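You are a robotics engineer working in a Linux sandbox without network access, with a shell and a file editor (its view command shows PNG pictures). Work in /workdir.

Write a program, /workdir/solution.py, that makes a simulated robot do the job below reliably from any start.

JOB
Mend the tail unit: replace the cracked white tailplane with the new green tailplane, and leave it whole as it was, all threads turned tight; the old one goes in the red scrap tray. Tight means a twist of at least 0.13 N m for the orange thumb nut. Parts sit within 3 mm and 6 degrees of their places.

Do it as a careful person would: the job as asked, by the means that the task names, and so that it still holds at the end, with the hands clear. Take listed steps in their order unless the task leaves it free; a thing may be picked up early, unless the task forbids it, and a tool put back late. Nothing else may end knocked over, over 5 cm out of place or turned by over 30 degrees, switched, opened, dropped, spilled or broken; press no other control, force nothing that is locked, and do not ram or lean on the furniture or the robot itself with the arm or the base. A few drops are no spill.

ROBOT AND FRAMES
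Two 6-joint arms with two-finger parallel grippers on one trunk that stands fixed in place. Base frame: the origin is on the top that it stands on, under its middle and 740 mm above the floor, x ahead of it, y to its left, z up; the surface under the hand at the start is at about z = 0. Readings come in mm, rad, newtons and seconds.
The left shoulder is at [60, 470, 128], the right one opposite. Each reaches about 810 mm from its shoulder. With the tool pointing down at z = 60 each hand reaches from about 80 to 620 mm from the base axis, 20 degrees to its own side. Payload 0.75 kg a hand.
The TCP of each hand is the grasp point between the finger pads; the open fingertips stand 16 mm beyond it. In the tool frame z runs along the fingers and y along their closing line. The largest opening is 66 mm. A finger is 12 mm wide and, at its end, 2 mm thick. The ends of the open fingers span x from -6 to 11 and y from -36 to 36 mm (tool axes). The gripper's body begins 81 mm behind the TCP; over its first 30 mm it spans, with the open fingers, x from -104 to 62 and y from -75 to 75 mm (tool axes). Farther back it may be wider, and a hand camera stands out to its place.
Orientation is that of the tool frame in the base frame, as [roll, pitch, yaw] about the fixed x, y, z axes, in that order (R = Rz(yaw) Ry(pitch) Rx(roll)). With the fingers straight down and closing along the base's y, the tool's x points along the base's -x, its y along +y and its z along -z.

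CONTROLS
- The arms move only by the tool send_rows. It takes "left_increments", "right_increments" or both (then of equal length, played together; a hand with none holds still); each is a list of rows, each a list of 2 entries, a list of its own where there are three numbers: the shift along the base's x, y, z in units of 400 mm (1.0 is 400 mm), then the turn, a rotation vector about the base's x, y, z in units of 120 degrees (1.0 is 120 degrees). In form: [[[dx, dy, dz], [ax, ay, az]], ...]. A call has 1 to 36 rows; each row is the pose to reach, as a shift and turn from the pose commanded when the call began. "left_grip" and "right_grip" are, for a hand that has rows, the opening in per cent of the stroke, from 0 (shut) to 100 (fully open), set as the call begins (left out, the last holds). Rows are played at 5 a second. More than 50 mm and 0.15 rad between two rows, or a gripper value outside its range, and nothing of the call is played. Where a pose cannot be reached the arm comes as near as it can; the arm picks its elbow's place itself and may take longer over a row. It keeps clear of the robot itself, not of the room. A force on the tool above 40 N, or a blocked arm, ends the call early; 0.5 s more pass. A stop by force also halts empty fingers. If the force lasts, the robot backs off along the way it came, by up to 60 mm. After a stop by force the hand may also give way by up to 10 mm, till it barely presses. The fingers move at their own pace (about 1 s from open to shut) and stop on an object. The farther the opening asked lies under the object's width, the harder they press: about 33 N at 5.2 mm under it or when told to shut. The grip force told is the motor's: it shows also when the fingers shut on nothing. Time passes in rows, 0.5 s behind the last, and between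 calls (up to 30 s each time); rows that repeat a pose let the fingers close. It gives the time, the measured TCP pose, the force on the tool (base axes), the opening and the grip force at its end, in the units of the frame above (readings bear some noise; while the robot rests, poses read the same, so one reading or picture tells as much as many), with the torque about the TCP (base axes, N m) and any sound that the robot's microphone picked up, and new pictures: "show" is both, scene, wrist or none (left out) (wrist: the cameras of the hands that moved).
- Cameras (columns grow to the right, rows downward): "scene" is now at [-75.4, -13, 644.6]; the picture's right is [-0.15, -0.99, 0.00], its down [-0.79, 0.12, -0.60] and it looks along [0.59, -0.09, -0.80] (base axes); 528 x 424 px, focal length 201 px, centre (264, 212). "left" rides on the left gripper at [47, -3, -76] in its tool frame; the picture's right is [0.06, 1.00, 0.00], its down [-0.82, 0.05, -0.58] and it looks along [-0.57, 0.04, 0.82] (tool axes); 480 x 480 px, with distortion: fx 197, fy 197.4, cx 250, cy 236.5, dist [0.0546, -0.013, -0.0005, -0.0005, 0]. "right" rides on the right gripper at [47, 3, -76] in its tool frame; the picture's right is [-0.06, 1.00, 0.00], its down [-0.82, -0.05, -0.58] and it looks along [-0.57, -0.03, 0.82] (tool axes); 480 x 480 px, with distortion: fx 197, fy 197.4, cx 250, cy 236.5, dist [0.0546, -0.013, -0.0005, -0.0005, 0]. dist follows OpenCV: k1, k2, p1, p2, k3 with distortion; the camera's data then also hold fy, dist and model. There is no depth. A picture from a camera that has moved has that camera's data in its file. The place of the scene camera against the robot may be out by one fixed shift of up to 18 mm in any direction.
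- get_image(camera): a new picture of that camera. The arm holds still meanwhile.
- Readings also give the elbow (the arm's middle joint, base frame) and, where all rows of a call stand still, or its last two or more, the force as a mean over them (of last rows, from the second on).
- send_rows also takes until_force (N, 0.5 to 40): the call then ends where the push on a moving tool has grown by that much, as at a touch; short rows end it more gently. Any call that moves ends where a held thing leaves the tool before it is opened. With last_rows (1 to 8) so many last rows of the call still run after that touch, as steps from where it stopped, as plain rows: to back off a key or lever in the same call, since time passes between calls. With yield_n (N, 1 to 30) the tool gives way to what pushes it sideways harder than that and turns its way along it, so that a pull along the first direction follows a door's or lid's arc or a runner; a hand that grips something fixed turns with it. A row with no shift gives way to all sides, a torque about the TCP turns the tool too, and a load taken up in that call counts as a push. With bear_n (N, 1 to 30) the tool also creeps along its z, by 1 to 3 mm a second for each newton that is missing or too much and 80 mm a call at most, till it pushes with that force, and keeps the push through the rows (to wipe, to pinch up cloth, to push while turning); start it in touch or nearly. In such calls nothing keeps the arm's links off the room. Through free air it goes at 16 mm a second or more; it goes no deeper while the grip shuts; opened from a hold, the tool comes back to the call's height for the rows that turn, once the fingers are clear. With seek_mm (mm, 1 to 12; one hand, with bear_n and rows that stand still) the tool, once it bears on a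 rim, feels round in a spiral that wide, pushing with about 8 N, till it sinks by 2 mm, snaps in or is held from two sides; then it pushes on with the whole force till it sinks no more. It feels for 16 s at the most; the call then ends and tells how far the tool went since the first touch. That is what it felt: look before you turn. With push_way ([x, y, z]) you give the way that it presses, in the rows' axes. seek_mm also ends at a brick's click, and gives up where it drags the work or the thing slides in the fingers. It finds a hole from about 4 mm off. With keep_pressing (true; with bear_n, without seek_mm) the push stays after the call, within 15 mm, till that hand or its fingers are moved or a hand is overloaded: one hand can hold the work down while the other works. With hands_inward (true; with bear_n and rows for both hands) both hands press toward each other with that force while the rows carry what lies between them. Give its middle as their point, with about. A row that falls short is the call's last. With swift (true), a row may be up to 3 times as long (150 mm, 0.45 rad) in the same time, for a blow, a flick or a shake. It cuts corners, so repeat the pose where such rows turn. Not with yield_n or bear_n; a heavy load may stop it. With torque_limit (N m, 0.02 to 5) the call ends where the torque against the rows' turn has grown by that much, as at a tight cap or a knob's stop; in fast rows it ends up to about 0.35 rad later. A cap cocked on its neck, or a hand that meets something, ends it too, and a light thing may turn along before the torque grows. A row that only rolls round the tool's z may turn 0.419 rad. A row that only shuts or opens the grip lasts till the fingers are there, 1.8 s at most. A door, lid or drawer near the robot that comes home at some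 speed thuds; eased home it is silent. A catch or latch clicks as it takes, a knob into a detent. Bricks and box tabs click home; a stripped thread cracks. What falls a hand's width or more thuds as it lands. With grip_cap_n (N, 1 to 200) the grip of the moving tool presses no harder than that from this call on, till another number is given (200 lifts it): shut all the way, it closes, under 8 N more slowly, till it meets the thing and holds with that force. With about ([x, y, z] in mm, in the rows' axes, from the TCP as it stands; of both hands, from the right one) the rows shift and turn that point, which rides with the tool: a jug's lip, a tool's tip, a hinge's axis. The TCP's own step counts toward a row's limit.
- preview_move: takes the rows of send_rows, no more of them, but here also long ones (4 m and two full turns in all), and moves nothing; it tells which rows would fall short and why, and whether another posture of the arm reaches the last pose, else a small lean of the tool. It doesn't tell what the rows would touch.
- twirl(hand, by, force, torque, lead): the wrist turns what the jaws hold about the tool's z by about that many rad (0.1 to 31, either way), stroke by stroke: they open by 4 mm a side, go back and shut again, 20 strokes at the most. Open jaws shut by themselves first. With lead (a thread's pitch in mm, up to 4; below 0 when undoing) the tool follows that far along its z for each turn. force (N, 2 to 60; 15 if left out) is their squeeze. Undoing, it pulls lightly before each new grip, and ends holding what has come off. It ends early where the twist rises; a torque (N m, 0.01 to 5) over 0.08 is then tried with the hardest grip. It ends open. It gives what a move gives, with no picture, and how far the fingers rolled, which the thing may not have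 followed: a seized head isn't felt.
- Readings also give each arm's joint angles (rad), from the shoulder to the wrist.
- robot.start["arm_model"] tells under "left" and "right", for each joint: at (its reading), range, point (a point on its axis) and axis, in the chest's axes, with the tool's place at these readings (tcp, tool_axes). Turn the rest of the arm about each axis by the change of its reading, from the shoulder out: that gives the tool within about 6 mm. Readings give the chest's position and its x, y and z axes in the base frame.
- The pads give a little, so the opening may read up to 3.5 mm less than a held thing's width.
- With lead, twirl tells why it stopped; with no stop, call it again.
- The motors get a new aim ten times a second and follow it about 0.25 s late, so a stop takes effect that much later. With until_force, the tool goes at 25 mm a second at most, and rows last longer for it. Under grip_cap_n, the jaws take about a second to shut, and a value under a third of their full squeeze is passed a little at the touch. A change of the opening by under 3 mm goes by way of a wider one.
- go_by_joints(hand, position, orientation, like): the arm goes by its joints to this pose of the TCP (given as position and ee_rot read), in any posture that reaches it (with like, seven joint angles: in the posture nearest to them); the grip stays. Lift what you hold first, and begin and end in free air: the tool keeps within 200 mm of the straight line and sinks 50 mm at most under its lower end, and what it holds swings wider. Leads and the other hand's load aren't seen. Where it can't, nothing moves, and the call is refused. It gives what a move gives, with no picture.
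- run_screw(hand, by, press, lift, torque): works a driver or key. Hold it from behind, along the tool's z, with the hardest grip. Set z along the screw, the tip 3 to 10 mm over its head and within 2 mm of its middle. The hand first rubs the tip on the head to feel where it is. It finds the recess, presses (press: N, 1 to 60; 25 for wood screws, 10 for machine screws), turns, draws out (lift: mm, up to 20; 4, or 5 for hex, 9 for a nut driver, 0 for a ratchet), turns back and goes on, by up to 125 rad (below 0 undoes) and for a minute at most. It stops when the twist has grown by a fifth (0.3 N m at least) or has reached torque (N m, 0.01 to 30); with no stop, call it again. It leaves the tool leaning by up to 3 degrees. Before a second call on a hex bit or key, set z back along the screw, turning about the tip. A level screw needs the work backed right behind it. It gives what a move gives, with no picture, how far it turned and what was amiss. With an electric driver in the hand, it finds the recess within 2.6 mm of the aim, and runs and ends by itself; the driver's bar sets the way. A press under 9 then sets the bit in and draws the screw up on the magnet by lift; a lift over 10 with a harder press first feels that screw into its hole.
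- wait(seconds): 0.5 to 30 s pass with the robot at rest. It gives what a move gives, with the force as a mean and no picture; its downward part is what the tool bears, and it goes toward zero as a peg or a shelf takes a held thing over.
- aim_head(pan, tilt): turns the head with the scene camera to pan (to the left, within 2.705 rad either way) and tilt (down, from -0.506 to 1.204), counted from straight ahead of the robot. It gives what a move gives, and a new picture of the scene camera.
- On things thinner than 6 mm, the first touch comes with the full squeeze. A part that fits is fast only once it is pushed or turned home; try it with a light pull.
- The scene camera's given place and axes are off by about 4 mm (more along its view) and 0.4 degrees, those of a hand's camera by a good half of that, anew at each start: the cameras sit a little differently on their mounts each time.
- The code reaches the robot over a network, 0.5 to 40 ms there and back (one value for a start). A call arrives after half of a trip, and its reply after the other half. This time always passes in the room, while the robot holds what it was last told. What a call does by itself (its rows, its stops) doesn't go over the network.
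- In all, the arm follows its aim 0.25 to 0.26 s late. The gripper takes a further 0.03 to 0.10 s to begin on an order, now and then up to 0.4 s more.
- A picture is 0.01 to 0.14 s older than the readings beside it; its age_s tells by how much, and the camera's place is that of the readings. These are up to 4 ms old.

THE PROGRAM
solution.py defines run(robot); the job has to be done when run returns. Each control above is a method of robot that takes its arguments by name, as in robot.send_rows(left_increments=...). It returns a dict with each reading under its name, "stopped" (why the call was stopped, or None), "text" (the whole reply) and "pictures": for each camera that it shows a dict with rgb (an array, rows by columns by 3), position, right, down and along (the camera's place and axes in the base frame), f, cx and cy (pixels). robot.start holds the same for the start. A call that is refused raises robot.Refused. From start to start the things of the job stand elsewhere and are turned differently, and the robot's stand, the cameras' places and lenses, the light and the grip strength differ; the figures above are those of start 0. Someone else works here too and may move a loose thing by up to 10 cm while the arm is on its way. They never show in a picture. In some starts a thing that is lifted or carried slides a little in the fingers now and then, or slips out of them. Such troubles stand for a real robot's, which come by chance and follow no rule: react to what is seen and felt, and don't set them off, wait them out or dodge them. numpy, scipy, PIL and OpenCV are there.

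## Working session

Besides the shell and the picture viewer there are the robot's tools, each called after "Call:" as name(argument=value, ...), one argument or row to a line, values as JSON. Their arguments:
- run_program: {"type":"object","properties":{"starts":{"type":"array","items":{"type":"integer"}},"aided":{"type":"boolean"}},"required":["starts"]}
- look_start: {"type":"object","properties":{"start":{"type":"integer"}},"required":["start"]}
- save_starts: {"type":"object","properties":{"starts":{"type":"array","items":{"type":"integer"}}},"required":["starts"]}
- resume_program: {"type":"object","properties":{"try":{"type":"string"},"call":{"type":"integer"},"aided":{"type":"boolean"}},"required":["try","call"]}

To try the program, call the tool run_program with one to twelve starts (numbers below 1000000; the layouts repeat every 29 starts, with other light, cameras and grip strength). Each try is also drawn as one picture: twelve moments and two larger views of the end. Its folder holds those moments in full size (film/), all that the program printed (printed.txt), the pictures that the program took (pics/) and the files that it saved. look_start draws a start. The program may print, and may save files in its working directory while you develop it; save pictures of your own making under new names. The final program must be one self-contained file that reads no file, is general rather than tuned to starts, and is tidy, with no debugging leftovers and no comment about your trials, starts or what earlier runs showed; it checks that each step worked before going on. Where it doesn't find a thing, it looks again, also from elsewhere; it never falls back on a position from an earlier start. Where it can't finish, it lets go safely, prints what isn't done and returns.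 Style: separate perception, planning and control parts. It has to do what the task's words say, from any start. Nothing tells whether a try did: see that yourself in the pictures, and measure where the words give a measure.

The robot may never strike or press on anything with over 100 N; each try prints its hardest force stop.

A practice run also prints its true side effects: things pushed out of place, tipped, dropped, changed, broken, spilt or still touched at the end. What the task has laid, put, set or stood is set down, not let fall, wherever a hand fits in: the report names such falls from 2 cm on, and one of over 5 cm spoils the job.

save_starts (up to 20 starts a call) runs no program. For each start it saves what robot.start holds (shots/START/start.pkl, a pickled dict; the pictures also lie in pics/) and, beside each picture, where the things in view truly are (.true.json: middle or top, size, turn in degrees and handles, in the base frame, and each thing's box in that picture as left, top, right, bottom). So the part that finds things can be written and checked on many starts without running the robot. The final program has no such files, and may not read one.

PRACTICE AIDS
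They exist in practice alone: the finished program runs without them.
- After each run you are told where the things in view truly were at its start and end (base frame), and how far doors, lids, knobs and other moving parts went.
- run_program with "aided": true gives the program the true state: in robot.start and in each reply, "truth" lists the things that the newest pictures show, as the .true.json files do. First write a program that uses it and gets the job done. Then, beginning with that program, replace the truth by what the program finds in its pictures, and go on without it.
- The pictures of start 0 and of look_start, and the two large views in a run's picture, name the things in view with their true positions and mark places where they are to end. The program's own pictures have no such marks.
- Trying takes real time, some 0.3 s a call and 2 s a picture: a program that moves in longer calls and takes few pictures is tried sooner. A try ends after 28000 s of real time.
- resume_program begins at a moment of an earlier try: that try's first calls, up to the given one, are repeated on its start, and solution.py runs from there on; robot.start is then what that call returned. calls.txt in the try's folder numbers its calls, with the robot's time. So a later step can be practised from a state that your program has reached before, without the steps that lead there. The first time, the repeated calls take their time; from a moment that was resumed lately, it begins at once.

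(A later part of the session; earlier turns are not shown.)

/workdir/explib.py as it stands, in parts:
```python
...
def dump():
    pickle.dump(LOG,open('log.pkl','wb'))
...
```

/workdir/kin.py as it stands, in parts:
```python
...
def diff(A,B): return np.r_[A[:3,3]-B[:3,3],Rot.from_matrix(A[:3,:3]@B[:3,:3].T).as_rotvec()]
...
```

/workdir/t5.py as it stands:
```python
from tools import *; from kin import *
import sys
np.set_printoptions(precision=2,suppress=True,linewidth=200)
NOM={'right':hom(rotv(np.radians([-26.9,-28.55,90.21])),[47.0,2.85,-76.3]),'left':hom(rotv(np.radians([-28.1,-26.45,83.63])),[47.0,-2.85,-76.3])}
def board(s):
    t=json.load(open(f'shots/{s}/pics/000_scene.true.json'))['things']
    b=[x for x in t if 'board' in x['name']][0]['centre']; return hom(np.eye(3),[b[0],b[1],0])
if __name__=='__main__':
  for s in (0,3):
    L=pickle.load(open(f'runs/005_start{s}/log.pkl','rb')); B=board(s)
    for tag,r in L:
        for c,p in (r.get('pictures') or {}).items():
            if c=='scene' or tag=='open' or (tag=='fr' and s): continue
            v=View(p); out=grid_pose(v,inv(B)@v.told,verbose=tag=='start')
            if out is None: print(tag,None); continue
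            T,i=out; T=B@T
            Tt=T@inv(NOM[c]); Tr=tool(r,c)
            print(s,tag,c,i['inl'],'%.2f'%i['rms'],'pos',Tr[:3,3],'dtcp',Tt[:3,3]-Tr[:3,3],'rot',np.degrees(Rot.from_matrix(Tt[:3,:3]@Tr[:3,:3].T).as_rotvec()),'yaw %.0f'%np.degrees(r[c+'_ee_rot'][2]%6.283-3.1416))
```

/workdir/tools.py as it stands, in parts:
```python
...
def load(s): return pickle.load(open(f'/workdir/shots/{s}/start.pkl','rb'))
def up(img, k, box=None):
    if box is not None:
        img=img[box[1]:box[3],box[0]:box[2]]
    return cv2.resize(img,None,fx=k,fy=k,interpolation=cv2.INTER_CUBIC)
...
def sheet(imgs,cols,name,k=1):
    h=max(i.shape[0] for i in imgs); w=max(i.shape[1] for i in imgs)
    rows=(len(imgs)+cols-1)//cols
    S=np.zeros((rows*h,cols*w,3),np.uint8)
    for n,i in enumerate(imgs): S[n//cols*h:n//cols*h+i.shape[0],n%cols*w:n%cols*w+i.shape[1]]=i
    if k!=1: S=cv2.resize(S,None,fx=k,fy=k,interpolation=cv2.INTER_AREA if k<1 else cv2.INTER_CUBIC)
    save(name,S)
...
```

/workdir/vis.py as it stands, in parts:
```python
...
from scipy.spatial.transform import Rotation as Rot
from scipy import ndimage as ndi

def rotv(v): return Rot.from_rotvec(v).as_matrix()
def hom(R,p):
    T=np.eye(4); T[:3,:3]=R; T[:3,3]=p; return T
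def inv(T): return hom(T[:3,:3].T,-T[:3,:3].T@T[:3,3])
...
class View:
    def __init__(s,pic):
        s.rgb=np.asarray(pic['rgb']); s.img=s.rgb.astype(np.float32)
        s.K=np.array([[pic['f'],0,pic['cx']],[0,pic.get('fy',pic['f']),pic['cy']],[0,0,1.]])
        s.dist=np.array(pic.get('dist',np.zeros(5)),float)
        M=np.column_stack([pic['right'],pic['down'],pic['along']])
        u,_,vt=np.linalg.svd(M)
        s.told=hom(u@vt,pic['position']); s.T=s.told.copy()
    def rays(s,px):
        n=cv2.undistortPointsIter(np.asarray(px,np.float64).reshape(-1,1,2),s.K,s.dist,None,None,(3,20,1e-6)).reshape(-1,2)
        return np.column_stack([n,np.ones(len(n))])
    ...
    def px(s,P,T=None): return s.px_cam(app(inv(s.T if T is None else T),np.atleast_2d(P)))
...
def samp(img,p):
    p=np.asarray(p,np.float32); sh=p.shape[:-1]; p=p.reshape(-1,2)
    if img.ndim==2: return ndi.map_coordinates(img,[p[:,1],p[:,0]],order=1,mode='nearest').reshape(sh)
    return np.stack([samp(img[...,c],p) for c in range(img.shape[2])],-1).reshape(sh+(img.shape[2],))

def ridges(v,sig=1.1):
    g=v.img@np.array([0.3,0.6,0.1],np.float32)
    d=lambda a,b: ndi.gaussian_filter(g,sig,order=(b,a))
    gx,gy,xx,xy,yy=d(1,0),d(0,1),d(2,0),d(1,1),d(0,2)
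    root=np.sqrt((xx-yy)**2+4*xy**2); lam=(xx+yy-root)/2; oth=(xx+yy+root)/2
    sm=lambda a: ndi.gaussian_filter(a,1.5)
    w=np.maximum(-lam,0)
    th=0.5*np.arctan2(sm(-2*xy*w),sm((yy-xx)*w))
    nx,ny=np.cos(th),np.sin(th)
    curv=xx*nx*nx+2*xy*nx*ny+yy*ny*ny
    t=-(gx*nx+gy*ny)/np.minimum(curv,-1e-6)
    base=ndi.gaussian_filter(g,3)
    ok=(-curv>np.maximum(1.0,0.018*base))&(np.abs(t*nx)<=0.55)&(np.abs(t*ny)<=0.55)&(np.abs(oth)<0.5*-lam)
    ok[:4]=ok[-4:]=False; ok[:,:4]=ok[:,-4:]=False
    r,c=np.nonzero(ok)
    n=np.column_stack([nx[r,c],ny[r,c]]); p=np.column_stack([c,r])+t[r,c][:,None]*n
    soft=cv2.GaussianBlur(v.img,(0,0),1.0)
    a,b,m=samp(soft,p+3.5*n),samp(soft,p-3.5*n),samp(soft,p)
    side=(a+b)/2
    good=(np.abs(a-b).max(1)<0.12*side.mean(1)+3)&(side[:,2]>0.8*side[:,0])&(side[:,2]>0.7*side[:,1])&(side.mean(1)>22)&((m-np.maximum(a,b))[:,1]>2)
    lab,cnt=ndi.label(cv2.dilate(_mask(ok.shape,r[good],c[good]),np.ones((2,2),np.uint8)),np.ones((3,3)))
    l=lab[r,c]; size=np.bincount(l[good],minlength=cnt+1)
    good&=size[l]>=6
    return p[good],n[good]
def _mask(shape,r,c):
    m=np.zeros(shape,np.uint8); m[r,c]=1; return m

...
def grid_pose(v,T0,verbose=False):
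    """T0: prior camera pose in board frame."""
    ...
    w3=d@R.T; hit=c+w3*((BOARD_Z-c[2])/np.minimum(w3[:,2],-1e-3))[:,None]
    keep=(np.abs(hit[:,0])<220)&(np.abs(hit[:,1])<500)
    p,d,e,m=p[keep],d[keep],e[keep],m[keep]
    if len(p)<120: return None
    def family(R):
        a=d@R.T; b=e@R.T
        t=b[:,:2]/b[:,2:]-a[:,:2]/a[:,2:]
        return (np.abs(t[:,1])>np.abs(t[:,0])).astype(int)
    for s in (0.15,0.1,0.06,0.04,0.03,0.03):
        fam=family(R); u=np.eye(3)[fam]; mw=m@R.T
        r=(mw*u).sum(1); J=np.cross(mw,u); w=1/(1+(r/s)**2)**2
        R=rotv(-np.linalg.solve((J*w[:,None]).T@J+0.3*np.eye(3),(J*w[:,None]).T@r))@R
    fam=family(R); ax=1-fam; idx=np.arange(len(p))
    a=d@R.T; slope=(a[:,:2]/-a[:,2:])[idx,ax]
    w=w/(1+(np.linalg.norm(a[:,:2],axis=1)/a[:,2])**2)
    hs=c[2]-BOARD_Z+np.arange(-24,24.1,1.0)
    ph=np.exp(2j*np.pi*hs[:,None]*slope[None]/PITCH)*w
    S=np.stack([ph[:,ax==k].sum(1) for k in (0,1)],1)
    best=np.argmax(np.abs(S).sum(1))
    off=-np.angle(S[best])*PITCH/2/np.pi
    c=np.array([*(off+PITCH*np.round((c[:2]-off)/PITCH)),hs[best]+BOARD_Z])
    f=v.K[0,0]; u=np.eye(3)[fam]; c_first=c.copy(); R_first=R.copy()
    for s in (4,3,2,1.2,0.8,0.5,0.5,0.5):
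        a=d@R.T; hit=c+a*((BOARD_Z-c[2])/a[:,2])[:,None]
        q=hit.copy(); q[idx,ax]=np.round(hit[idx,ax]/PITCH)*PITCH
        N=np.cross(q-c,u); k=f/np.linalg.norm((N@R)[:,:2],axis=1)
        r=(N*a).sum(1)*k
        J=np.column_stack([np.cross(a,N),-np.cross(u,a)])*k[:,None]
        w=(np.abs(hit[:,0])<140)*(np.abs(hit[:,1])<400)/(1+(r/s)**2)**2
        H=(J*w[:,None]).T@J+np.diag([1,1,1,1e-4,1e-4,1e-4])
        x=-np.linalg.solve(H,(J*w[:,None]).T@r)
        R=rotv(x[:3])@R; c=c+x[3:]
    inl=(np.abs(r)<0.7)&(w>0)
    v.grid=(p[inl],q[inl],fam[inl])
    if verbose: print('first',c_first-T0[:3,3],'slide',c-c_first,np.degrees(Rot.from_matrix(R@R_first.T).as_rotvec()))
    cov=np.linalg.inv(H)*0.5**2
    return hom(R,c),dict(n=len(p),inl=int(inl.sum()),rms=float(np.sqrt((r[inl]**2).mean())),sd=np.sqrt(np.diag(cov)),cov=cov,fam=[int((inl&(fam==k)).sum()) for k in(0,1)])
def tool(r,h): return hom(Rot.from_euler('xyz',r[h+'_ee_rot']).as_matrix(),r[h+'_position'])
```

```bash
cd /workdir; python3 - <<'EOF'
s=open('vis.py').read()
old=s[s.index("    lab,cnt=ndi.label"):s.index("def _mask")]
new='''    p,n=p[good],n[good]
    if len(p)<20: return p[:0],n[:0]
    pairs=cKDTree(p).query_pairs(11.0,output_type='ndarray')
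    i,j=np.r_[pairs[:,0],pairs[:,1]],np.r_[pairs[:,1],pairs[:,0]]
    step=p[j]-p[i]
    for width in (1.6,0.8):
        near=(np.abs((step*n[i]).sum(1))<width)&(np.abs((n[i]*n[j]).sum(1))>0.9)
        tot=lambda x: np.bincount(i[near],x[near],len(p))
        cnt=tot(np.ones(len(i)))+1
        mx,my=tot(step[:,0])/cnt,tot(step[:,1])/cnt
        sxx,sxy,syy=tot(step[:,0]**2)/cnt-mx*mx,tot(step[:,0]*step[:,1])/cnt-mx*my,tot(step[:,1]**2)/cnt-my*my
        th=0.5*np.arctan2(2*sxy,sxx-syy)
        n=np.column_stack([-np.sin(th),np.cos(th)])
    good=(cnt>=6)&(sxx+syy>6)
    return p[good],n[good]
'''
s=s.replace(old,new).replace("from scipy import ndimage as ndi","from scipy import ndimage as ndi\nfrom scipy.spatial import cKDTree")
s=s.replace("for s in (0.15,0.1,0.06,0.04,0.03,0.03):","for s in (0.15,0.1,0.06,0.04,0.03,0.02,0.015,0.015):").replace("+0.3*np.eye(3)","+0.01*np.eye(3)")
open('vis.py','w').write(s)
EOF
cat > t6.py <<'EOF'
from t5 import *
for s in range(40):
    r=load(s); B=board(s)
    for c in ('left','right'):
        v=View(r['pictures'][c]); 
        import io,contextlib
        f=io.StringIO()
        with contextlib.redirect_stdout(f): out=grid_pose(v,inv(B)@v.told,verbose=True)
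        if out is None: print(s,c,None); continue
        T,i=out; T=B@T
        print(s,c[0],i['n'],i['inl'],'%.2f'%i['rms'],'dcam',T[:3,3]-v.told[:3,3],'rot',np.degrees(Rot.from_matrix(T[:3,:3]@v.told[:3,:3].T).as_rotvec()),f.getvalue().split('slide')[1].strip())
EOF
python3 t6.py
```

```text
0 l 2257 2215 0.22 dcam [-4.76 -3.63 -1.36] rot [-1.66 -0.2  -0.6 ] [-1.3   2.77 -0.36] [-0.36 -0.21 -0.03]
0 r 1458 1445 0.15 dcam [-0.53 -0.66  3.83] rot [0.84 1.09 1.86] [ 1.67 -9.96 -0.17] [ 1.47  0.31 -0.19]
1 l 2164 2044 0.22 dcam [-1.51 54.4   4.49] rot [-0.9   1.2  -2.16] [ 0.31 30.44 -3.51] [-3.86  0.04 -0.  ]
1 r 1479 1477 0.14 dcam [-7.24 10.85 -5.54] rot [-1.81 -4.74 -2.74] [1.31 1.88 0.46] [-0.25  0.23 -0.01]
2 l 1775 1572 0.16 dcam [-0.    2.73 -2.15] rot [-0.71  0.16  0.46] [ 3.51 -2.69 -1.15] [ 0.41  0.58 -0.04]
2 r 1638 1590 0.13 dcam [-5.46  1.29  0.2 ] rot [-1.48 -1.79 -0.89] [ 0.7 -1.   0.2] [ 0.14  0.12 -0.  ]
3 l 2213 2046 0.16 dcam [-6.14 -1.99  6.32] rot [-1.47  0.22 -0.79] [ 0.67  0.7  -0.68] [-0.12  0.13 -0.04]
3 r 1261 1259 0.13 dcam [ 5.55 -2.68  1.67] rot [-0.8   1.76 -2.99] [-0.86  0.21 -0.33] [-0.03 -0.14  0.02]
4 l 1942 1827 0.23 dcam [-0.81 -0.33 -0.44] rot [-1.92  1.83  2.  ] [-0.86 -7.92  1.56] [ 1.08 -0.14  0.02]
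4 r 1895 1893 0.17 dcam [-1.62  5.28 -4.61] rot [ 0.37 -1.22 -1.13] [-1.02  3.34  0.39] [-0.49 -0.19  0.06]
5 l 1927 1695 0.16 dcam [-3.68 -2.43  0.34] rot [-4.93  1.5   4.83] [ 0.29 -2.18 -0.66] [ 0.33  0.06 -0.03]
5 r 1579 1574 0.17 dcam [-5.15  0.23  1.85] rot [1.9  0.67 0.29] [ 1.14  1.27 -0.15] [-0.19  0.19 -0.05]
6 l 1592 1564 0.25 dcam [ 1.49 -3.62 -0.4 ] rot [ 2.77 -1.03  1.01] [ 0.38 13.68 -1.4 ] [-1.89  0.05 -0.1 ]
6 r 1746 1746 0.15 dcam [ 2.47  3.63 -4.71] rot [-1.93 -0.73  0.79] [ 1.52 -7.7   0.29] [ 1.2   0.28 -0.14]
7 l 1829 1749 0.21 dcam [ 0.77 -4.56 -8.88] rot [ 3.18 -3.58  0.6 ] [ 0.8   6.24 -0.88] [-0.87  0.11 -0.04]
7 r 1608 1590 0.18 dcam [ 1.37  3.28 -0.73] rot [-2.   -0.16 -1.84] [-0.15  1.61  0.27] [-0.24 -0.03  0.  ]
8 l 1841 1678 0.28 dcam [-4.18 -5.63 -6.07] rot [-2.25 -1.82 -1.94] [ 1.    6.49 -0.07] [-1.03  0.18 -0.01]
8 r 1623 1623 0.13 dcam [ 2.15 -0.26  7.52] rot [-0.65  1.31 -2.38] [ 0.36 -1.34 -0.48] [ 0.19  0.08 -0.02]
9 l 1805 1657 0.21 dcam [4.06 8.43 2.83] rot [0.04 3.4  0.29] [-0.49  0.42 -0.17] [-0.09 -0.08  0.01]
9 r 1431 1429 0.16 dcam [-7.33  7.98 -2.75] rot [-0.06 -3.3   2.21] [-0.42  0.03  0.25] [-0.01 -0.07 -0.06]
10 l 1903 1726 0.17 dcam [ 1.21 -0.56  2.07] rot [1.79 0.1  3.56] [ 0.68 -0.16 -0.93] [ 0.01  0.13 -0.02]
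10 r 2090 2052 0.17 dcam [-7.75  4.14 -0.42] rot [ 1.15 -2.07  2.33] [  0.54 -11.74   0.58] [ 1.7   0.1  -0.17]
11 l 1838 1675 0.19 dcam [-1.4   0.14  0.72] rot [-2.16  1.01  2.55] [ 1.61  0.6  -0.28] [-0.12  0.29  0.03]
11 r 2212 2183 0.15 dcam [-5.31  5.84 -3.02] rot [ 1.47 -2.3   0.98] [ 0.71 -2.95 -0.02] [ 0.37  0.11 -0.05]
12 l 1794 1599 0.17 dcam [ 3.75 -5.38 -3.13] rot [ 0.26 -0.15  6.04] [ 0.07  0.67 -1.13] [-0.07  0.02  0.  ]
12 r 1855 1842 0.17 dcam [ 0.89 -6.37  3.55] rot [ 2.42  3.84 -0.04] [-0.48  0.59  0.55] [-0.09 -0.1  -0.02]
13 l 1761 1638 0.24 dcam [4.97 1.22 1.78] rot [0.94 1.37 0.79] [ 2.77 -2.5  -1.22] [ 0.42  0.48 -0.05]
13 r 1511 1496 0.14 dcam [1.45 0.52 0.55] rot [-1.41  0.41 -2.24] [0.69 1.07 0.55] [-0.15  0.11 -0.06]
14 l 1769 1567 0.20 dcam [-5.92 -0.29 -0.17] rot [-1.57 -0.82 -1.95] [ 0.51 15.73  2.83] [-2.57  0.1   0.17]
14 r 1550 1544 0.18 dcam [-1.32 12.48 -7.04] rot [-0.94 -4.58 -3.2 ] [1.42 1.96 0.96] [-0.28  0.25 -0.08]
15 l 1726 1595 0.25 dcam [0.96 6.06 1.35] rot [-1.36  0.57 -4.59] [ 2.39 -9.33  0.35] [ 1.44  0.46 -0.24]
15 r 1658 1658 0.14 dcam [ 2.83  1.29 -1.53] rot [-1.29  0.56 -3.78] [1.4  0.01 0.47] [ 0.02  0.24 -0.08]
16 l 1733 1558 0.15 dcam [-1.38 -3.91 -2.83] rot [ 0.28 -2.37 -1.99] [1.69 2.   0.17] [-0.33  0.28  0.04]
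16 r 1467 1467 0.15 dcam [-4.25  3.54 -4.56] rot [-0.88 -1.62 -1.74] [-0.22  2.02  0.44] [-0.3  -0.06  0.06]
17 l 1662 1534 0.20 dcam [3.49 0.08 2.75] rot [ 1.74 -0.42  1.84] [-0.71 -3.44 -1.25] [ 0.54 -0.13 -0.09]
17 r 1732 1729 0.19 dcam [-0.67 -7.13  2.32] rot [1.6  2.52 0.25] [-0.1  -0.7   0.32] [ 0.11 -0.02 -0.05]
18 l 1681 1497 0.18 dcam [-0.34 -1.15 -5.4 ] rot [ 1.75 -1.78 -0.88] [ 2.74  0.83 -1.4 ] [-0.12  0.44 -0.01]
18 r 1637 1634 0.15 dcam [-1.4  -0.37  0.84] rot [0.9  0.73 0.44] [ 1.07  1.07 -0.16] [-0.15  0.17 -0.06]
19 l 1764 1559 0.20 dcam [-0.15  3.38  5.05] rot [-0.42  1.45 -1.59] [1.17 3.09 0.05] [-0.51  0.2   0.07]
19 r 1570 1552 0.14 dcam [-0.43  3.66 -1.52] rot [-0.04 -1.09 -1.9 ] [1.18 1.84 0.48] [-0.26  0.2  -0.02]
20 l 2063 1938 0.21 dcam [-1.2   1.49  0.57] rot [0.22 0.97 0.38] [ 0.15 -5.61  0.57] [ 0.79  0.04 -0.01]
20 r 1606 1604 0.15 dcam [10.34 -3.88 -2.89] rot [-3.84  0.53  1.35] [ 1.69 -6.7   1.11] [ 1.08  0.3  -0.18]
21 l 1670 1538 0.22 dcam [-1.8  -2.38  3.78] rot [ 1.35 -0.05 -0.52] [-0.18  4.41  0.78] [-0.73 -0.02  0.06]
21 r 2084 2074 0.15 dcam [-11.03  -1.5    5.45] rot [ 3.93 -0.23  2.8 ] [  0.41 -20.94  -2.55] [ 2.53  0.06 -0.01]
22 l 1893 1847 0.21 dcam [-2.74 -5.44 -4.69] rot [ 1.55 -2.45 -1.32] [ 1.26 19.   -2.69] [-2.47  0.15 -0.01]
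22 r 1807 1801 0.16 dcam [ 3.59 -6.33  2.45] rot [-0.19  0.74  3.29] [ 0.04  2.06 -0.55] [-0.32  0.02  0.03]
23 l 2160 1983 0.19 dcam [3.94 7.01 0.05] rot [-1.49  2.31 -2.32] [0.62 8.25 0.05] [-1.29  0.1   0.04]
23 r 1417 1416 0.18 dcam [-1.26 -6.03 -2.03] rot [3.71 1.3  0.42] [-0.25  0.29 -0.03] [-0.05 -0.04 -0.02]
24 l 1893 1718 0.19 dcam [6.81 3.15 0.89] rot [0.01 2.85 1.31] [ 1.57 -1.01 -0.11] [ 0.13  0.27 -0.03]
24 r 1603 1592 0.16 dcam [-3.68 11.32 -5.97] rot [-1.76 -3.63 -1.16] [ 1.55 -1.75  0.03] [ 0.28  0.28 -0.12]
25 l 1787 1599 0.18 dcam [ 4.23  5.05 -3.78] rot [ 0.    0.89 -2.78] [ 0.78  3.78 -0.78] [-0.59  0.12  0.1 ]
25 r 1633 1573 0.18 dcam [-0.87 -1.8  -4.9 ] rot [ 2.94  1.6  -1.01] [ 0.42 -1.47  0.1 ] [ 0.22  0.09 -0.03]
26 l 1760 1740 0.22 dcam [ 4.29 -1.38 -3.31] rot [ 1.85 -0.89 -0.62] [ 0.1  11.76 -2.31] [-1.67 -0.01 -0.06]
26 r 1414 1409 0.15 dcam [ 1.62  5.9  -7.88] rot [-2.54 -4.35  3.48] [0.33 7.82 0.12] [-1.22  0.04 -0.01]
27 l 1701 1659 0.28 dcam [-1.88 -8.52 -3.5 ] rot [ 1.05 -3.38  2.91] [ 0.68 -0.01 -0.5 ] [ 0.01  0.13 -0.06]
27 r 1575 1574 0.15 dcam [ 3.92 -3.07  6.42] rot [1.02 2.3  0.21] [ 1.4  -0.06  0.42] [ 0.03  0.25 -0.01]
28 l 2105 1963 0.22 dcam [ 1.22 -3.14 -6.23] rot [ 3.55 -1.29 -0.13] [0.25 7.39 0.77] [-1.18  0.05  0.05]
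28 r 1842 1835 0.16 dcam [ 3.53 -3.17 -1.5 ] rot [-1.14  0.94 -0.53] [0.81 5.24 0.5 ] [-0.77  0.13  0.02]
29 l 1684 1534 0.19 dcam [-0.11 -3.21 -0.3 ] rot [-1.73 -0.85 -0.47] [ 0.98 -2.7  -1.3 ] [0.42 0.15 0.02]
29 r 1565 1565 0.17 dcam [ 2.72 -3.2  -2.42] rot [0.86 1.39 1.98] [  0.71 -24.11  -1.42] [ 3.55  0.29 -0.2 ]
30 l 1887 1760 0.26 dcam [3.42 2.69 1.15] rot [-1.03  1.4  -1.9 ] [1.43 5.8  0.15] [-0.96  0.25  0.2 ]
30 r 1499 1489 0.19 dcam [-0.35  9.94 -7.32] rot [-2.1  -4.52 -2.49] [-0.57  0.5  -0.32] [-0.08 -0.11  0.  ]
31 l 1861 1662 0.17 dcam [1.21 0.58 4.77] rot [-0.54  0.04  0.62] [ 1.88 -1.65 -1.23] [ 0.27  0.33 -0.01]
31 r 1303 1303 0.13 dcam [-2.87  2.83 -0.89] rot [-1.83 -1.85 -0.63] [-1.37 -6.34 -0.89] [ 0.91 -0.18 -0.11]
32 l 2072 1898 0.23 dcam [ 2.83 -0.66 -2.02] rot [-1.36  0.24 -0.49] [ 0.85  1.8  -1.02] [-0.26  0.17 -0.01]
32 r 1701 1696 0.15 dcam [ 4.65 -4.43  0.41] rot [-0.7   1.28 -2.85] [ 0.06  6.95 -0.59] [-1.05 -0.01 -0.04]
33 l 1701 1655 0.22 dcam [-0.83 -1.49  4.27] rot [-2.25  1.6   1.62] [ 0.67 -9.05  3.27] [ 1.18  0.13 -0.02]
33 r 1820 1820 0.15 dcam [-2.11  2.32 -1.98] rot [ 0.34 -1.21 -0.75] [0.43 1.16 0.02] [-0.17  0.08  0.01]
34 l 2013 1954 0.27 dcam [-5.86 -5.72  1.05] rot [-5.02  1.8   5.01] [ 2.17 -0.86  0.05] [0.11 0.38 0.02]
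34 r 1726 1700 0.16 dcam [-2.36  1.96  0.45] rot [2.19 0.65 0.15] [ 0.67 -1.81 -0.55] [ 0.26  0.12 -0.09]
35 l 1580 1549 0.23 dcam [ 8.3  -1.68 -1.12] rot [ 2.88 -1.24  0.67] [ 0.66  3.03 -0.12] [-0.42  0.1  -0.2 ]
35 r 1692 1687 0.16 dcam [ 5.78  2.98 -4.37] rot [-2.19 -0.9   0.64] [ 0.27 -5.41 -0.37] [ 0.85  0.06 -0.03]
36 l 1789 1738 0.25 dcam [-0.69 -6.57 -4.69] rot [ 3.7  -3.63  0.34] [1.69 6.85 2.31] [-1.19  0.31  0.1 ]
36 r 1819 1814 0.14 dcam [ 1.64  4.78 -2.22] rot [-1.83 -0.07 -2.11] [ 0.21 -4.52 -0.22] [ 0.62  0.04 -0.03]
37 l 1789 1630 0.28 dcam [-5.14 -5.99 -4.71] rot [-2.   -1.6  -2.16] [ 2.83 14.3  -0.71] [-2.25  0.51  0.07]
37 r 1827 1826 0.14 dcam [ 6.34 -1.32 -0.26] rot [-0.57  0.69 -2.44] [-0.34  1.86 -0.26] [-0.25 -0.06 -0.02]
38 l 1870 1683 0.17 dcam [7.08 6.56 2.48] rot [0.34 2.96 0.5 ] [ 1.13 -1.94 -1.52] [ 0.32  0.21 -0.04]
38 r 1259 1259 0.14 dcam [ -2.17   6.24 -10.06] rot [ 0.11 -3.85  2.36] [0.52 2.91 0.94] [-0.46  0.08 -0.04]
39 l 2009 1852 0.21 dcam [2.89 0.13 0.4 ] rot [1.65 0.13 3.5 ] [-0.16  0.54 -0.6 ] [-0.09 -0.01 -0.01]
39 r 1623 1466 0.19 dcam [ -6.7  -48.61   2.7 ] rot [ 1.24 -2.22  2.18] [ -0.79 -33.2   -7.3 ] [ 4.22 -0.19 -0.1 ]
```

```bash
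cd /workdir; python3 - <<'EOF'
s=open('vis.py').read()
s=s.replace("""        R=rotv(x[:3])@R; c=c+x[3:]
""","""        R=rotv(x[:3])@R; c=c+x[3:]
        if s>1: c[:2]-=PITCH*np.round((c[:2]-T0[:2,3])/PITCH)
""").replace("v.grid=(p[inl],q[inl],fam[inl])","o=(np.abs(r)<2)&(w>0); v.grid=(p[o],q[o],fam[o],hit[o],r[o])")
open('vis.py','w').write(s)
EOF
cat > t6.py <<'EOF'
from t5 import *
from collections import defaultdict
D=defaultdict(list); ims=[]
for s in range(40):
    r=load(s); B=board(s)
    for c in ('left','right'):
        v=View(r['pictures'][c]); 
        T,i=grid_pose(v,inv(B)@v.told)
        p,q,fam,hit,res=v.grid
        ax=1-fam; idx=np.arange(len(p))
        k=np.round(q[idx,ax]/50).astype(int); e=(hit-q)[idx,ax]
        for a in (0,1):
            for kk in np.unique(k[ax==a]):
                m=(ax==a)&(k==kk)
                if m.sum()>30: D[a,kk].append(np.median(e[m]))
        if s in (8,27,2) and c=='left':
            im=(v.rgb*0.6).astype(np.uint8)
            for pp,rr in zip(p,res): im[int(round(pp[1])),int(round(pp[0]))]=np.clip([128+rr*200,255-abs(rr)*300,128-rr*200],0,255)
            ims.append(up(im,2,(0,0,480,240)))
for k in sorted(D): print(k,len(D[k]),'%.2f %.2f'%(np.mean(D[k]),np.std(D[k])))
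sheet(ims,1,'tmp/a.png')
EOF
python3 t6.py
```

```text
(0, np.int64(-2)) 48 0.02 0.03
(0, np.int64(-1)) 76 0.00 0.02
(0, np.int64(0)) 80 -0.05 0.08
(0, np.int64(1)) 78 -0.12 0.12
(0, np.int64(2)) 64 0.05 0.15
(1, np.int64(-7)) 40 -0.07 0.03
(1, np.int64(-6)) 40 0.03 0.03
(1, np.int64(-5)) 42 0.09 0.07
(1, np.int64(-4)) 45 -0.03 0.12
(1, np.int64(-3)) 51 -0.08 0.10
(1, np.int64(-2)) 55 -0.01 0.10
(1, np.int64(-1)) 72 0.04 0.13
(1, np.int64(0)) 35 0.01 0.10
(1, np.int64(1)) 75 0.05 0.14
(1, np.int64(2)) 80 -0.06 0.11
(1, np.int64(3)) 65 -0.09 0.09
(1, np.int64(4)) 45 0.02 0.08
(1, np.int64(5)) 42 0.21 0.11
(1, np.int64(6)) 40 0.32 0.14
(1, np.int64(7)) 40 -1.14 0.21
```

View /workdir/tmp/a.png

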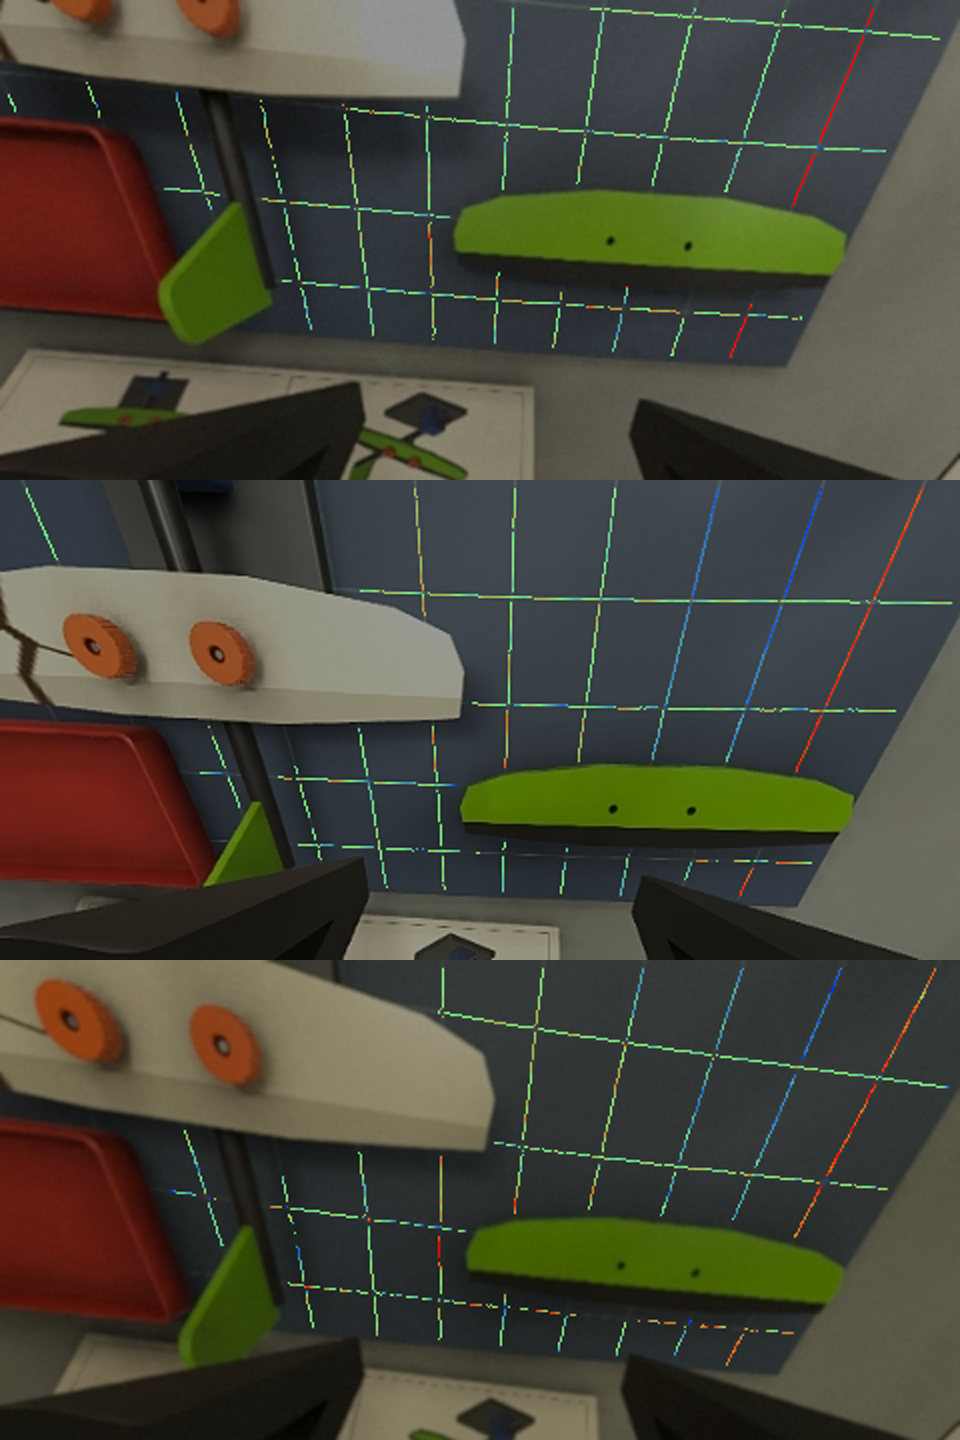

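```bash
cd /workdir; sed -i 's/(np.abs(hit\[:,1\])<400)/(np.abs(hit[:,1])<395)*(np.abs(q[idx,ax])<325)/' vis.py
cat > t7.py <<'EOF'
from t5 import *
from scipy.optimize import least_squares
AX={}
for s in (0,3,4):
    L=pickle.load(open(f'runs/005_start{s}/log.pkl','rb')); B=board(s)
    for c in ('left','right'):
        V=[];TR=[]
        for tag,r in L:
            if tag=='roll' and c in (r.get('pictures') or {}):
                v=View(r['pictures'][c]); v.T,i=grid_pose(v,inv(B)@v.told); V.append(v); TR.append(tool(r,c))
        K0=V[0].K.copy(); d0=V[0].dist.copy()
        def f(x):
            out=[]
            for k,v in enumerate(V):
                v.K=K0+[[x[0],0,x[2]],[0,x[1],x[3]],[0,0,0]]; v.dist=d0+[x[4],0,0,0,0]
                T=hom(rotv(x[5+6*k:8+6*k])@v.T[:3,:3],v.T[:3,3]+x[8+6*k:11+6*k])
                p,q,fam=[a[::4] for a in v.grid[:3]]
                a=v.rays(p)@T[:3,:3].T; N=np.cross(q-T[:3,3],np.eye(3)[fam])
                out.append((N*a).sum(1)*197/np.linalg.norm((N@T[:3,:3])[:,:2],axis=1))
            return np.concatenate(out)
        o=least_squares(f,np.zeros(5+6*len(V)),loss='soft_l1',f_scale=0.3,x_scale='jac')
        # hand-eye: T_cam = (tool + const offset) * X
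        def g(x):
            X=hom(rotv(x[:3])@NOM[c][:3,:3],NOM[c][:3,3]+[x[3],x[4],0]); out=[]
            for v,Tr in zip(V,TR):
                Tt=B@v.T@inv(X); e=diff(Tt,Tr)-x[5:11]; out.append(e*[1,1,1,200,200,200])
            return np.r_[np.concatenate(out),x[2]*200]
        h=least_squares(g,np.zeros(11))
        AX[s,c]=h.x[:5]
        print(s,c,'intr',o.x[:4],'%.4f'%o.x[4],'rms %.3f -> %.3f'%(f(0*o.x).std(),o.fun.std()),'| mount rot',np.degrees(h.x[:3]),'xy',h.x[3:5],'res %.2f'%h.fun.std())
pickle.dump(AX,open('tmp/ax.pkl','wb'))
EOF
python3 t7.py
python3 -c "
from tools import *
L=pickle.load(open('runs/005_start0/log.pkl','rb'))
ims=[r['pictures']['right']['rgb'] for t,r in L if t=='open' and 'right' in r['pictures']]
print([r['right_grip_width'] for t,r in L if t=='open' and 'right' in r['pictures']])
sheet([(255*(i/255.)**0.7).astype(np.uint8) for i in ims[:6]],3,'tmp/a.png')"
```

```text
0 left intr [ 3.63  3.56 -0.43  2.15] -0.0002 rms 0.126 -> 0.113 | mount rot [-0.17  0.14  0.  ] xy [0.54 0.68] res 0.11
0 right intr [-0.9  -0.98 -0.35 -0.96] 0.0001 rms 0.114 -> 0.104 | mount rot [-0.01 -0.33 -0.  ] xy [0.6  2.73] res 0.15
3 left intr [ 7.68 10.   -0.53  1.86] 0.0003 rms 0.126 -> 0.118 | mount rot [ 0.07  0.01 -0.  ] xy [ 3.72 -1.51] res 0.13
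3 right intr [-0.12  0.02 -0.35 -0.75] 0.0003 rms 0.111 -> 0.102 | mount rot [-0.  0. -0.] xy [-1.5   0.44] res 0.18
4 left intr [ 4.64  4.28 -0.41  3.14] 0.0004 rms 0.153 -> 0.146 | mount rot [-0.28  0.05  0.  ] xy [-1.08  0.42] res 0.09
4 right intr [ 4.98  6.44 -0.29  0.95] 0.0012 rms 0.135 -> 0.127 | mount rot [ 0.1  -0.14  0.  ] xy [-1.07  1.82] res 0.15
[66.1, 50.1, 33.0, 19.9, 5.9, 0.0, 66.1]
```

View /workdir/tmp/a.png

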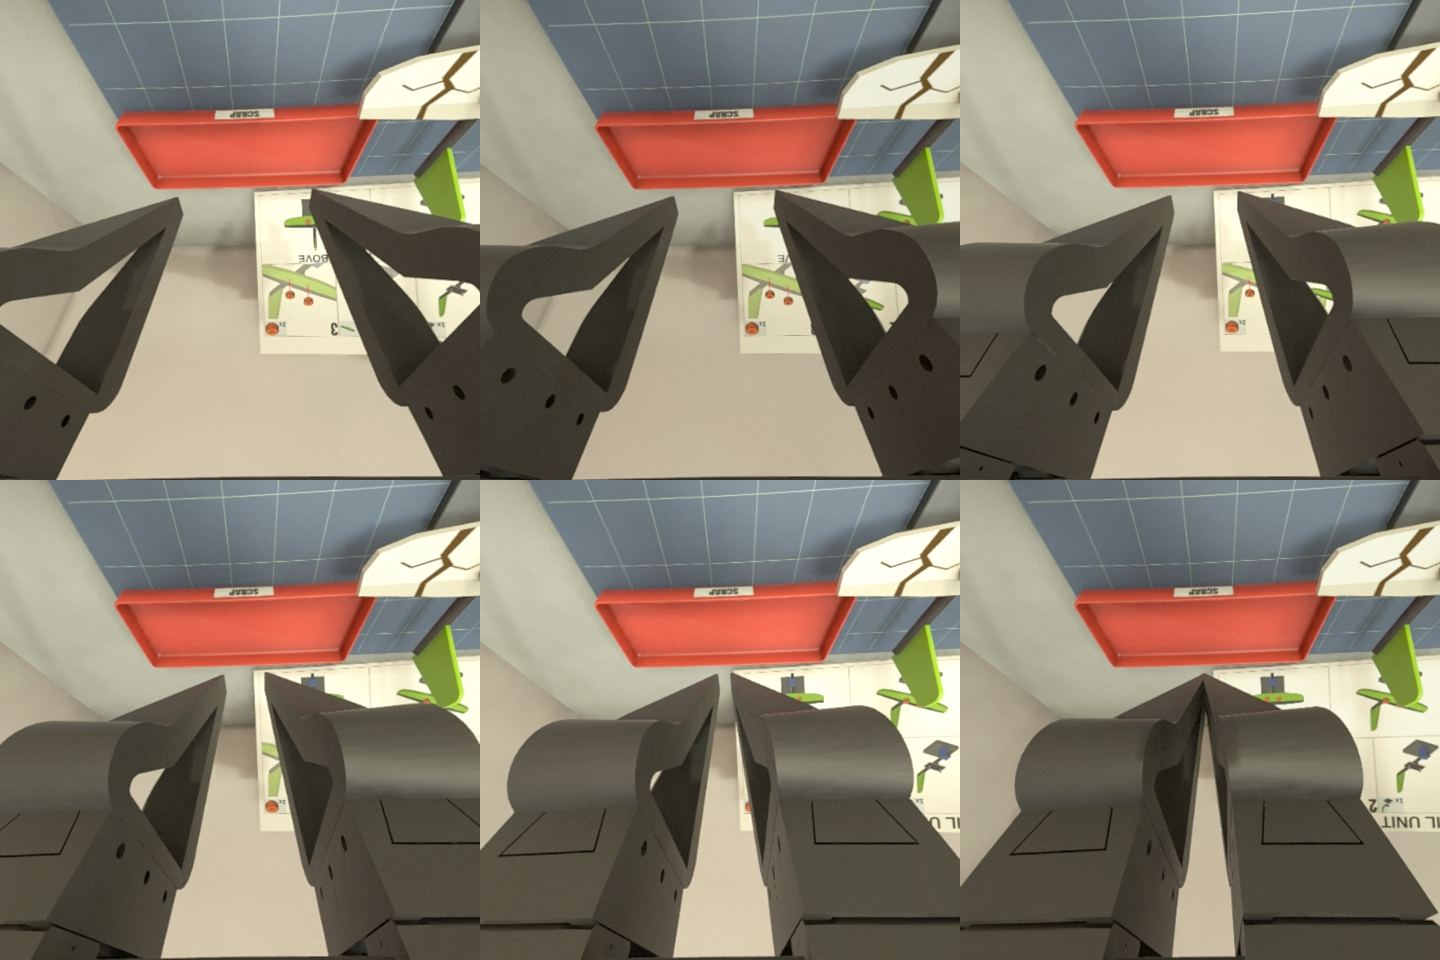

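```bash
cd /workdir; sed -i "s/\[pic\['f'\],0,pic\['cx'\]\],\[0,pic.get('fy',pic\['f'\]),pic\['cy'\]\]/[pic['f'],0,pic['cx']-0.5],[0,pic.get('fy',pic['f']),pic['cy']-0.5]/" vis.py; grep -n "s.K=" vis.py
sed -i "s/if tag=='roll' and c in/if tag in('roll','open') and c in/; s/for v,Tr in zip(V,TR):/for v,Tr in zip(V[:9],TR):/" t7.py; sed -i "s/        # hand-eye: T_cam/        f(0*o.x)\n        # hand-eye: T_cam/" t7.py; python3 t7.py
cat > t8.py <<'EOF'
from t5 import *
AX=pickle.load(open('tmp/ax.pkl','rb'))
r=load(0); v=View(r['pictures']['right']); X=NOM['right'].copy(); X[:2,3]+=AX[0,'right'][3:5]
for nm,p,y in (('A',(178,197),-33),('B',(183,213),-33),('C',(122,385),-35),('D',(20,246),-45),('A',(312,189),33),('B',(309,208),33),('C',(378,370),35),('D',(470,224),45)):
    d=X[:3,:3]@v.rays([p])[0]; print(nm,X[:3,3]+d*(y-X[1,3])/d[1])
EOF
python3 t8.py
```

```text
15:        s.K=np.array([[pic['f'],0,pic['cx']-0.5],[0,pic.get('fy',pic['f']),pic['cy']-0.5],[0,0,1.]])
0 left intr [0.72 0.1  0.26 1.36] 0.0001 rms 0.133 -> 0.129 | mount rot [-0.15  0.21  0.  ] xy [0.57 0.36] res 0.12
0 right intr [0.91 0.67 0.18 0.95] 0.0000 rms 0.119 -> 0.117 | mount rot [-0.   -0.24 -0.  ] xy [0.6  2.39] res 0.11
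3 left intr [-0.82  1.21  0.53 -2.83] -0.0006 rms 0.147 -> 0.141 | mount rot [ 0.16  0.05 -0.  ] xy [ 3.88 -1.72] res 0.14
3 right intr [-0.05  0.16  0.3  -0.33] 0.0006 rms 0.125 -> 0.121 | mount rot [ 0.02  0.11 -0.  ] xy [-1.5   0.11] res 0.13
4 left intr [1.36 0.28 0.31 2.56] 0.0000 rms 0.161 -> 0.155 | mount rot [-0.24  0.14  0.  ] xy [-1.09  0.1 ] res 0.12
4 right intr [ 0.5   1.17  0.28 -0.55] 0.0007 rms 0.148 -> 0.145 | mount rot [0.12 0.03 0.  ] xy [-1.23  1.49] res 0.15
A [  8.42 -33.    16.45]
B [ -0.82 -33.    16.81]
C [-18.19 -35.   -53.04]
D [ 23.57 -45.   -41.65]
A [ 9.45 33.   14.54]
B [-1.04 33.   15.32]
C [-13.09  35.   -53.03]
D [ 24.95  45.   -43.72]
```

```bash
cd /workdir; cat >> vis.py <<'EOF'

def step_edges(v,p,n,reach,score):
    """along each normal n (inside -> outside) from p: the subpixel place where score(colour) steps up most."""
    t=np.arange(-reach,reach+0.01,0.5)
    tan=np.column_stack([-n[:,1],n[:,0]])
    prof=sum(score(samp(v.img,p[:,None]+t[None,:,None]*n[:,None]+k*tan[:,None])) for k in(-1,0,1))/3
    g=ndi.gaussian_filter1d(prof,1.5,axis=1,order=1,mode='nearest')*2
    k=np.clip(g.argmax(1),1,len(t)-2); i=np.arange(len(p))
    a,b,c=g[i,k-1],g[i,k],g[i,k+1]
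    sub=np.clip(0.5*(a-c)/np.minimum(a-2*b+c,-1e-6),-1,1)
    return p+(t[k]+0.5*sub)[:,None]*n,b*((k>1)&(k<len(t)-2))
EOF
cat > t8.py <<'EOF'
from t5 import *
from scipy.optimize import least_squares
AX=pickle.load(open('tmp/ax.pkl','rb'))
SEG0=np.array([[[-1,0,16],[-14,2,-45]],[[9,0,15.5],[-1,0,16]],[[21,10,-30],[9,1,15.5]]],float)
NS=[24,6,20]
def pts(SEG,w):
    P=[];D=[];K=[]
    for sg in(-1,1):
        for k,(a,b) in enumerate(SEG):
            a=(a+[0,w/2,0])*[1,sg,1]; b=(b+[0,w/2,0])*[1,sg,1]
            t=np.linspace(0.2,0.8,NS[k]) if k==1 else np.linspace(0.06,0.94,NS[k])
            P+=list(a+t[:,None]*(b-a)); D+=[(b-a)*sg/np.linalg.norm(b-a)]*NS[k]; K+=[k]*NS[k]
    return np.array(P),np.array(D),np.array(K)
def proj(v,X,P,D):
    p=v.px(P,X); t=v.px(P+0.1*D,X)-p; t/=np.linalg.norm(t,axis=1)[:,None]
    return p,np.column_stack([-t[:,1],t[:,0]])*SGN
SGN=1
def mount(c,x): return hom(rotv(x[:3])@NOM[c][:3,:3],NOM[c][:3,3]+x[3:6])
bright=lambda a: np.sqrt(a.max(-1)+1)*16
if __name__=='__main__':
    obs=[]; keys=list(AX)
    for s in (0,3,4):
        L=pickle.load(open(f'runs/005_start{s}/log.pkl','rb'))
        for tag,r in L:
            for c,p in (r.get('pictures') or {}).items():
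                if tag in('open','roll') and r[c+'_grip_width']>30: obs.append((keys.index((s,c)),c,View(p),r[c+'_grip_width']))
    x=np.r_[SEG0.ravel(),np.concatenate([np.r_[AX[k],0] for k in keys])]
    un=lambda x:(x[:18].reshape(3,2,3),x[18:].reshape(-1,6))
    p,n=proj(obs[0][2],mount(obs[0][1],un(x)[1][0]),*pts(SEG0,66)[:2]); print(p[[0,27,40]],n[[0,27,40]])
    for reach in (12,8,5,3,3):
        S,M=un(x); E=[]
        for k,c,v,w in obs:
            P,D,K=pts(S,w); p,n=proj(v,mount(c,M[k]),P,D)
            e,g=step_edges(v,p,n,reach,bright); E.append((e,(g>6)&(p[:,0]>10)&(p[:,0]<470)&((K!=2)|(w>45))))
        def f(x):
            S,M=un(x); out=[]
            for (k,c,v,w),(e,ok) in zip(obs,E):
                P,D,K=pts(S,w); p,n=proj(v,mount(c,M[k]),P,D); out.append(((e-p)*n).sum(1)*ok)
            out.append(((S-SEG0)*[[[0.05,0.05,5]],[[5,0.05,0.05]],[[0.05,0.05,5]]]).ravel())
            for k,key in enumerate(keys): out.append((M[k]-np.r_[AX[key],0])*[400,400,400,4,4,0.5])
            return np.concatenate(out)
        o=least_squares(f,x,loss='cauchy',f_scale=max(0.4,reach/6),x_scale='jac',max_nfev=25); x=o.x
        print(reach,np.median(np.abs(o.fun[o.fun!=0])))
    S,M=un(x); print(S)
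    for k,key in enumerate(keys): print(key,np.degrees(M[k,:3]),M[k,3:],'axis',np.degrees(AX[key][:3]),AX[key][3:])
    pickle.dump(S,open('tmp/seg.pkl','wb'))
    res=o.fun[:len(obs)*100].reshape(len(obs),100); res[res==0]=np.nan
    print(np.nanmedian(res[[i for i,ob in enumerate(obs) if ob[3]>60]],0))
EOF
python3 t8.py
```

```text
[[182.28 212.5 ]
 [182.96 200.05]
 [148.25 196.03]] [[ 0.92  0.39]
 [ 0.99 -0.17]
 [-0.21 -0.98]]
12 0.16180958630507947
8 0.14181456522776492
5 0.1383081107805263
3 0.133928436038992
3 0.13403767357347
[[[ -1.6    0.14  16.  ]
  [-23.4    6.2  -45.  ]]

 [[  9.     0.35  15.81]
  [ -1.     0.21  15.49]]

 [[ 17.52  20.74 -30.  ]
  [  8.01   2.36  15.5 ]]]
(0, 'left') [-0.21  0.26 -0.27] [ 0.5  -0.01  0.38] axis [-0.15  0.21  0.  ] [0.57 0.36]
(0, 'right') [ 0.12 -0.22  0.1 ] [ 0.66  2.69 -1.38] axis [-0.   -0.24 -0.  ] [0.6  2.39]
(3, 'left') [ 0.11  0.04 -0.03] [ 3.81 -1.8  -6.94] axis [ 0.16  0.05 -0.  ] [ 3.88 -1.72]
(3, 'right') [0.18 0.06 0.15] [-1.42  0.54 -0.43] axis [ 0.02  0.11 -0.  ] [-1.5   0.11]
(4, 'left') [-0.32  0.06 -0.04] [-1.07  0.07  2.33] axis [-0.24  0.14  0.  ] [-1.09  0.1 ]
(4, 'right') [0.28 0.05 0.21] [-1.25  1.87  3.81] axis [0.12 0.03 0.  ] [-1.23  1.49]
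[ 0.01  0.06  0.08  0.07  0.05  0.04  0.05  0.01  0.01  0.01 -0.09 -0.05 -0.08 -0.07 -0.1  -0.06 -0.01 -0.08 -0.01  0.    0.02  0.02  0.04  0.05 -0.04 -0.01 -0.09  0.01  0.01 -0.05 -0.02  0.   -0.02
 -0.01 -0.06 -0.02 -0.07 -0.06  0.03 -0.01  0.04  0.06  0.1   0.07  0.04  0.04  0.01  0.04  0.06 -0.09  0.08  0.04 -0.01  0.04 -0.02 -0.01  0.03 -0.04 -0.06 -0.02 -0.07 -0.07 -0.09 -0.1  -0.05 -0.03
  0.01  0.01  0.02 -0.01  0.03  0.06  0.04  0.03  0.03 -0.05 -0.02 -0.01 -0.01  0.04 -0.04  0.03 -0.06 -0.01 -0.06 -0.03 -0.03 -0.04  0.04  0.09  0.04  0.02  0.03  0.06  0.05  0.02  0.04  0.1  -0.02
 -0.05]
```

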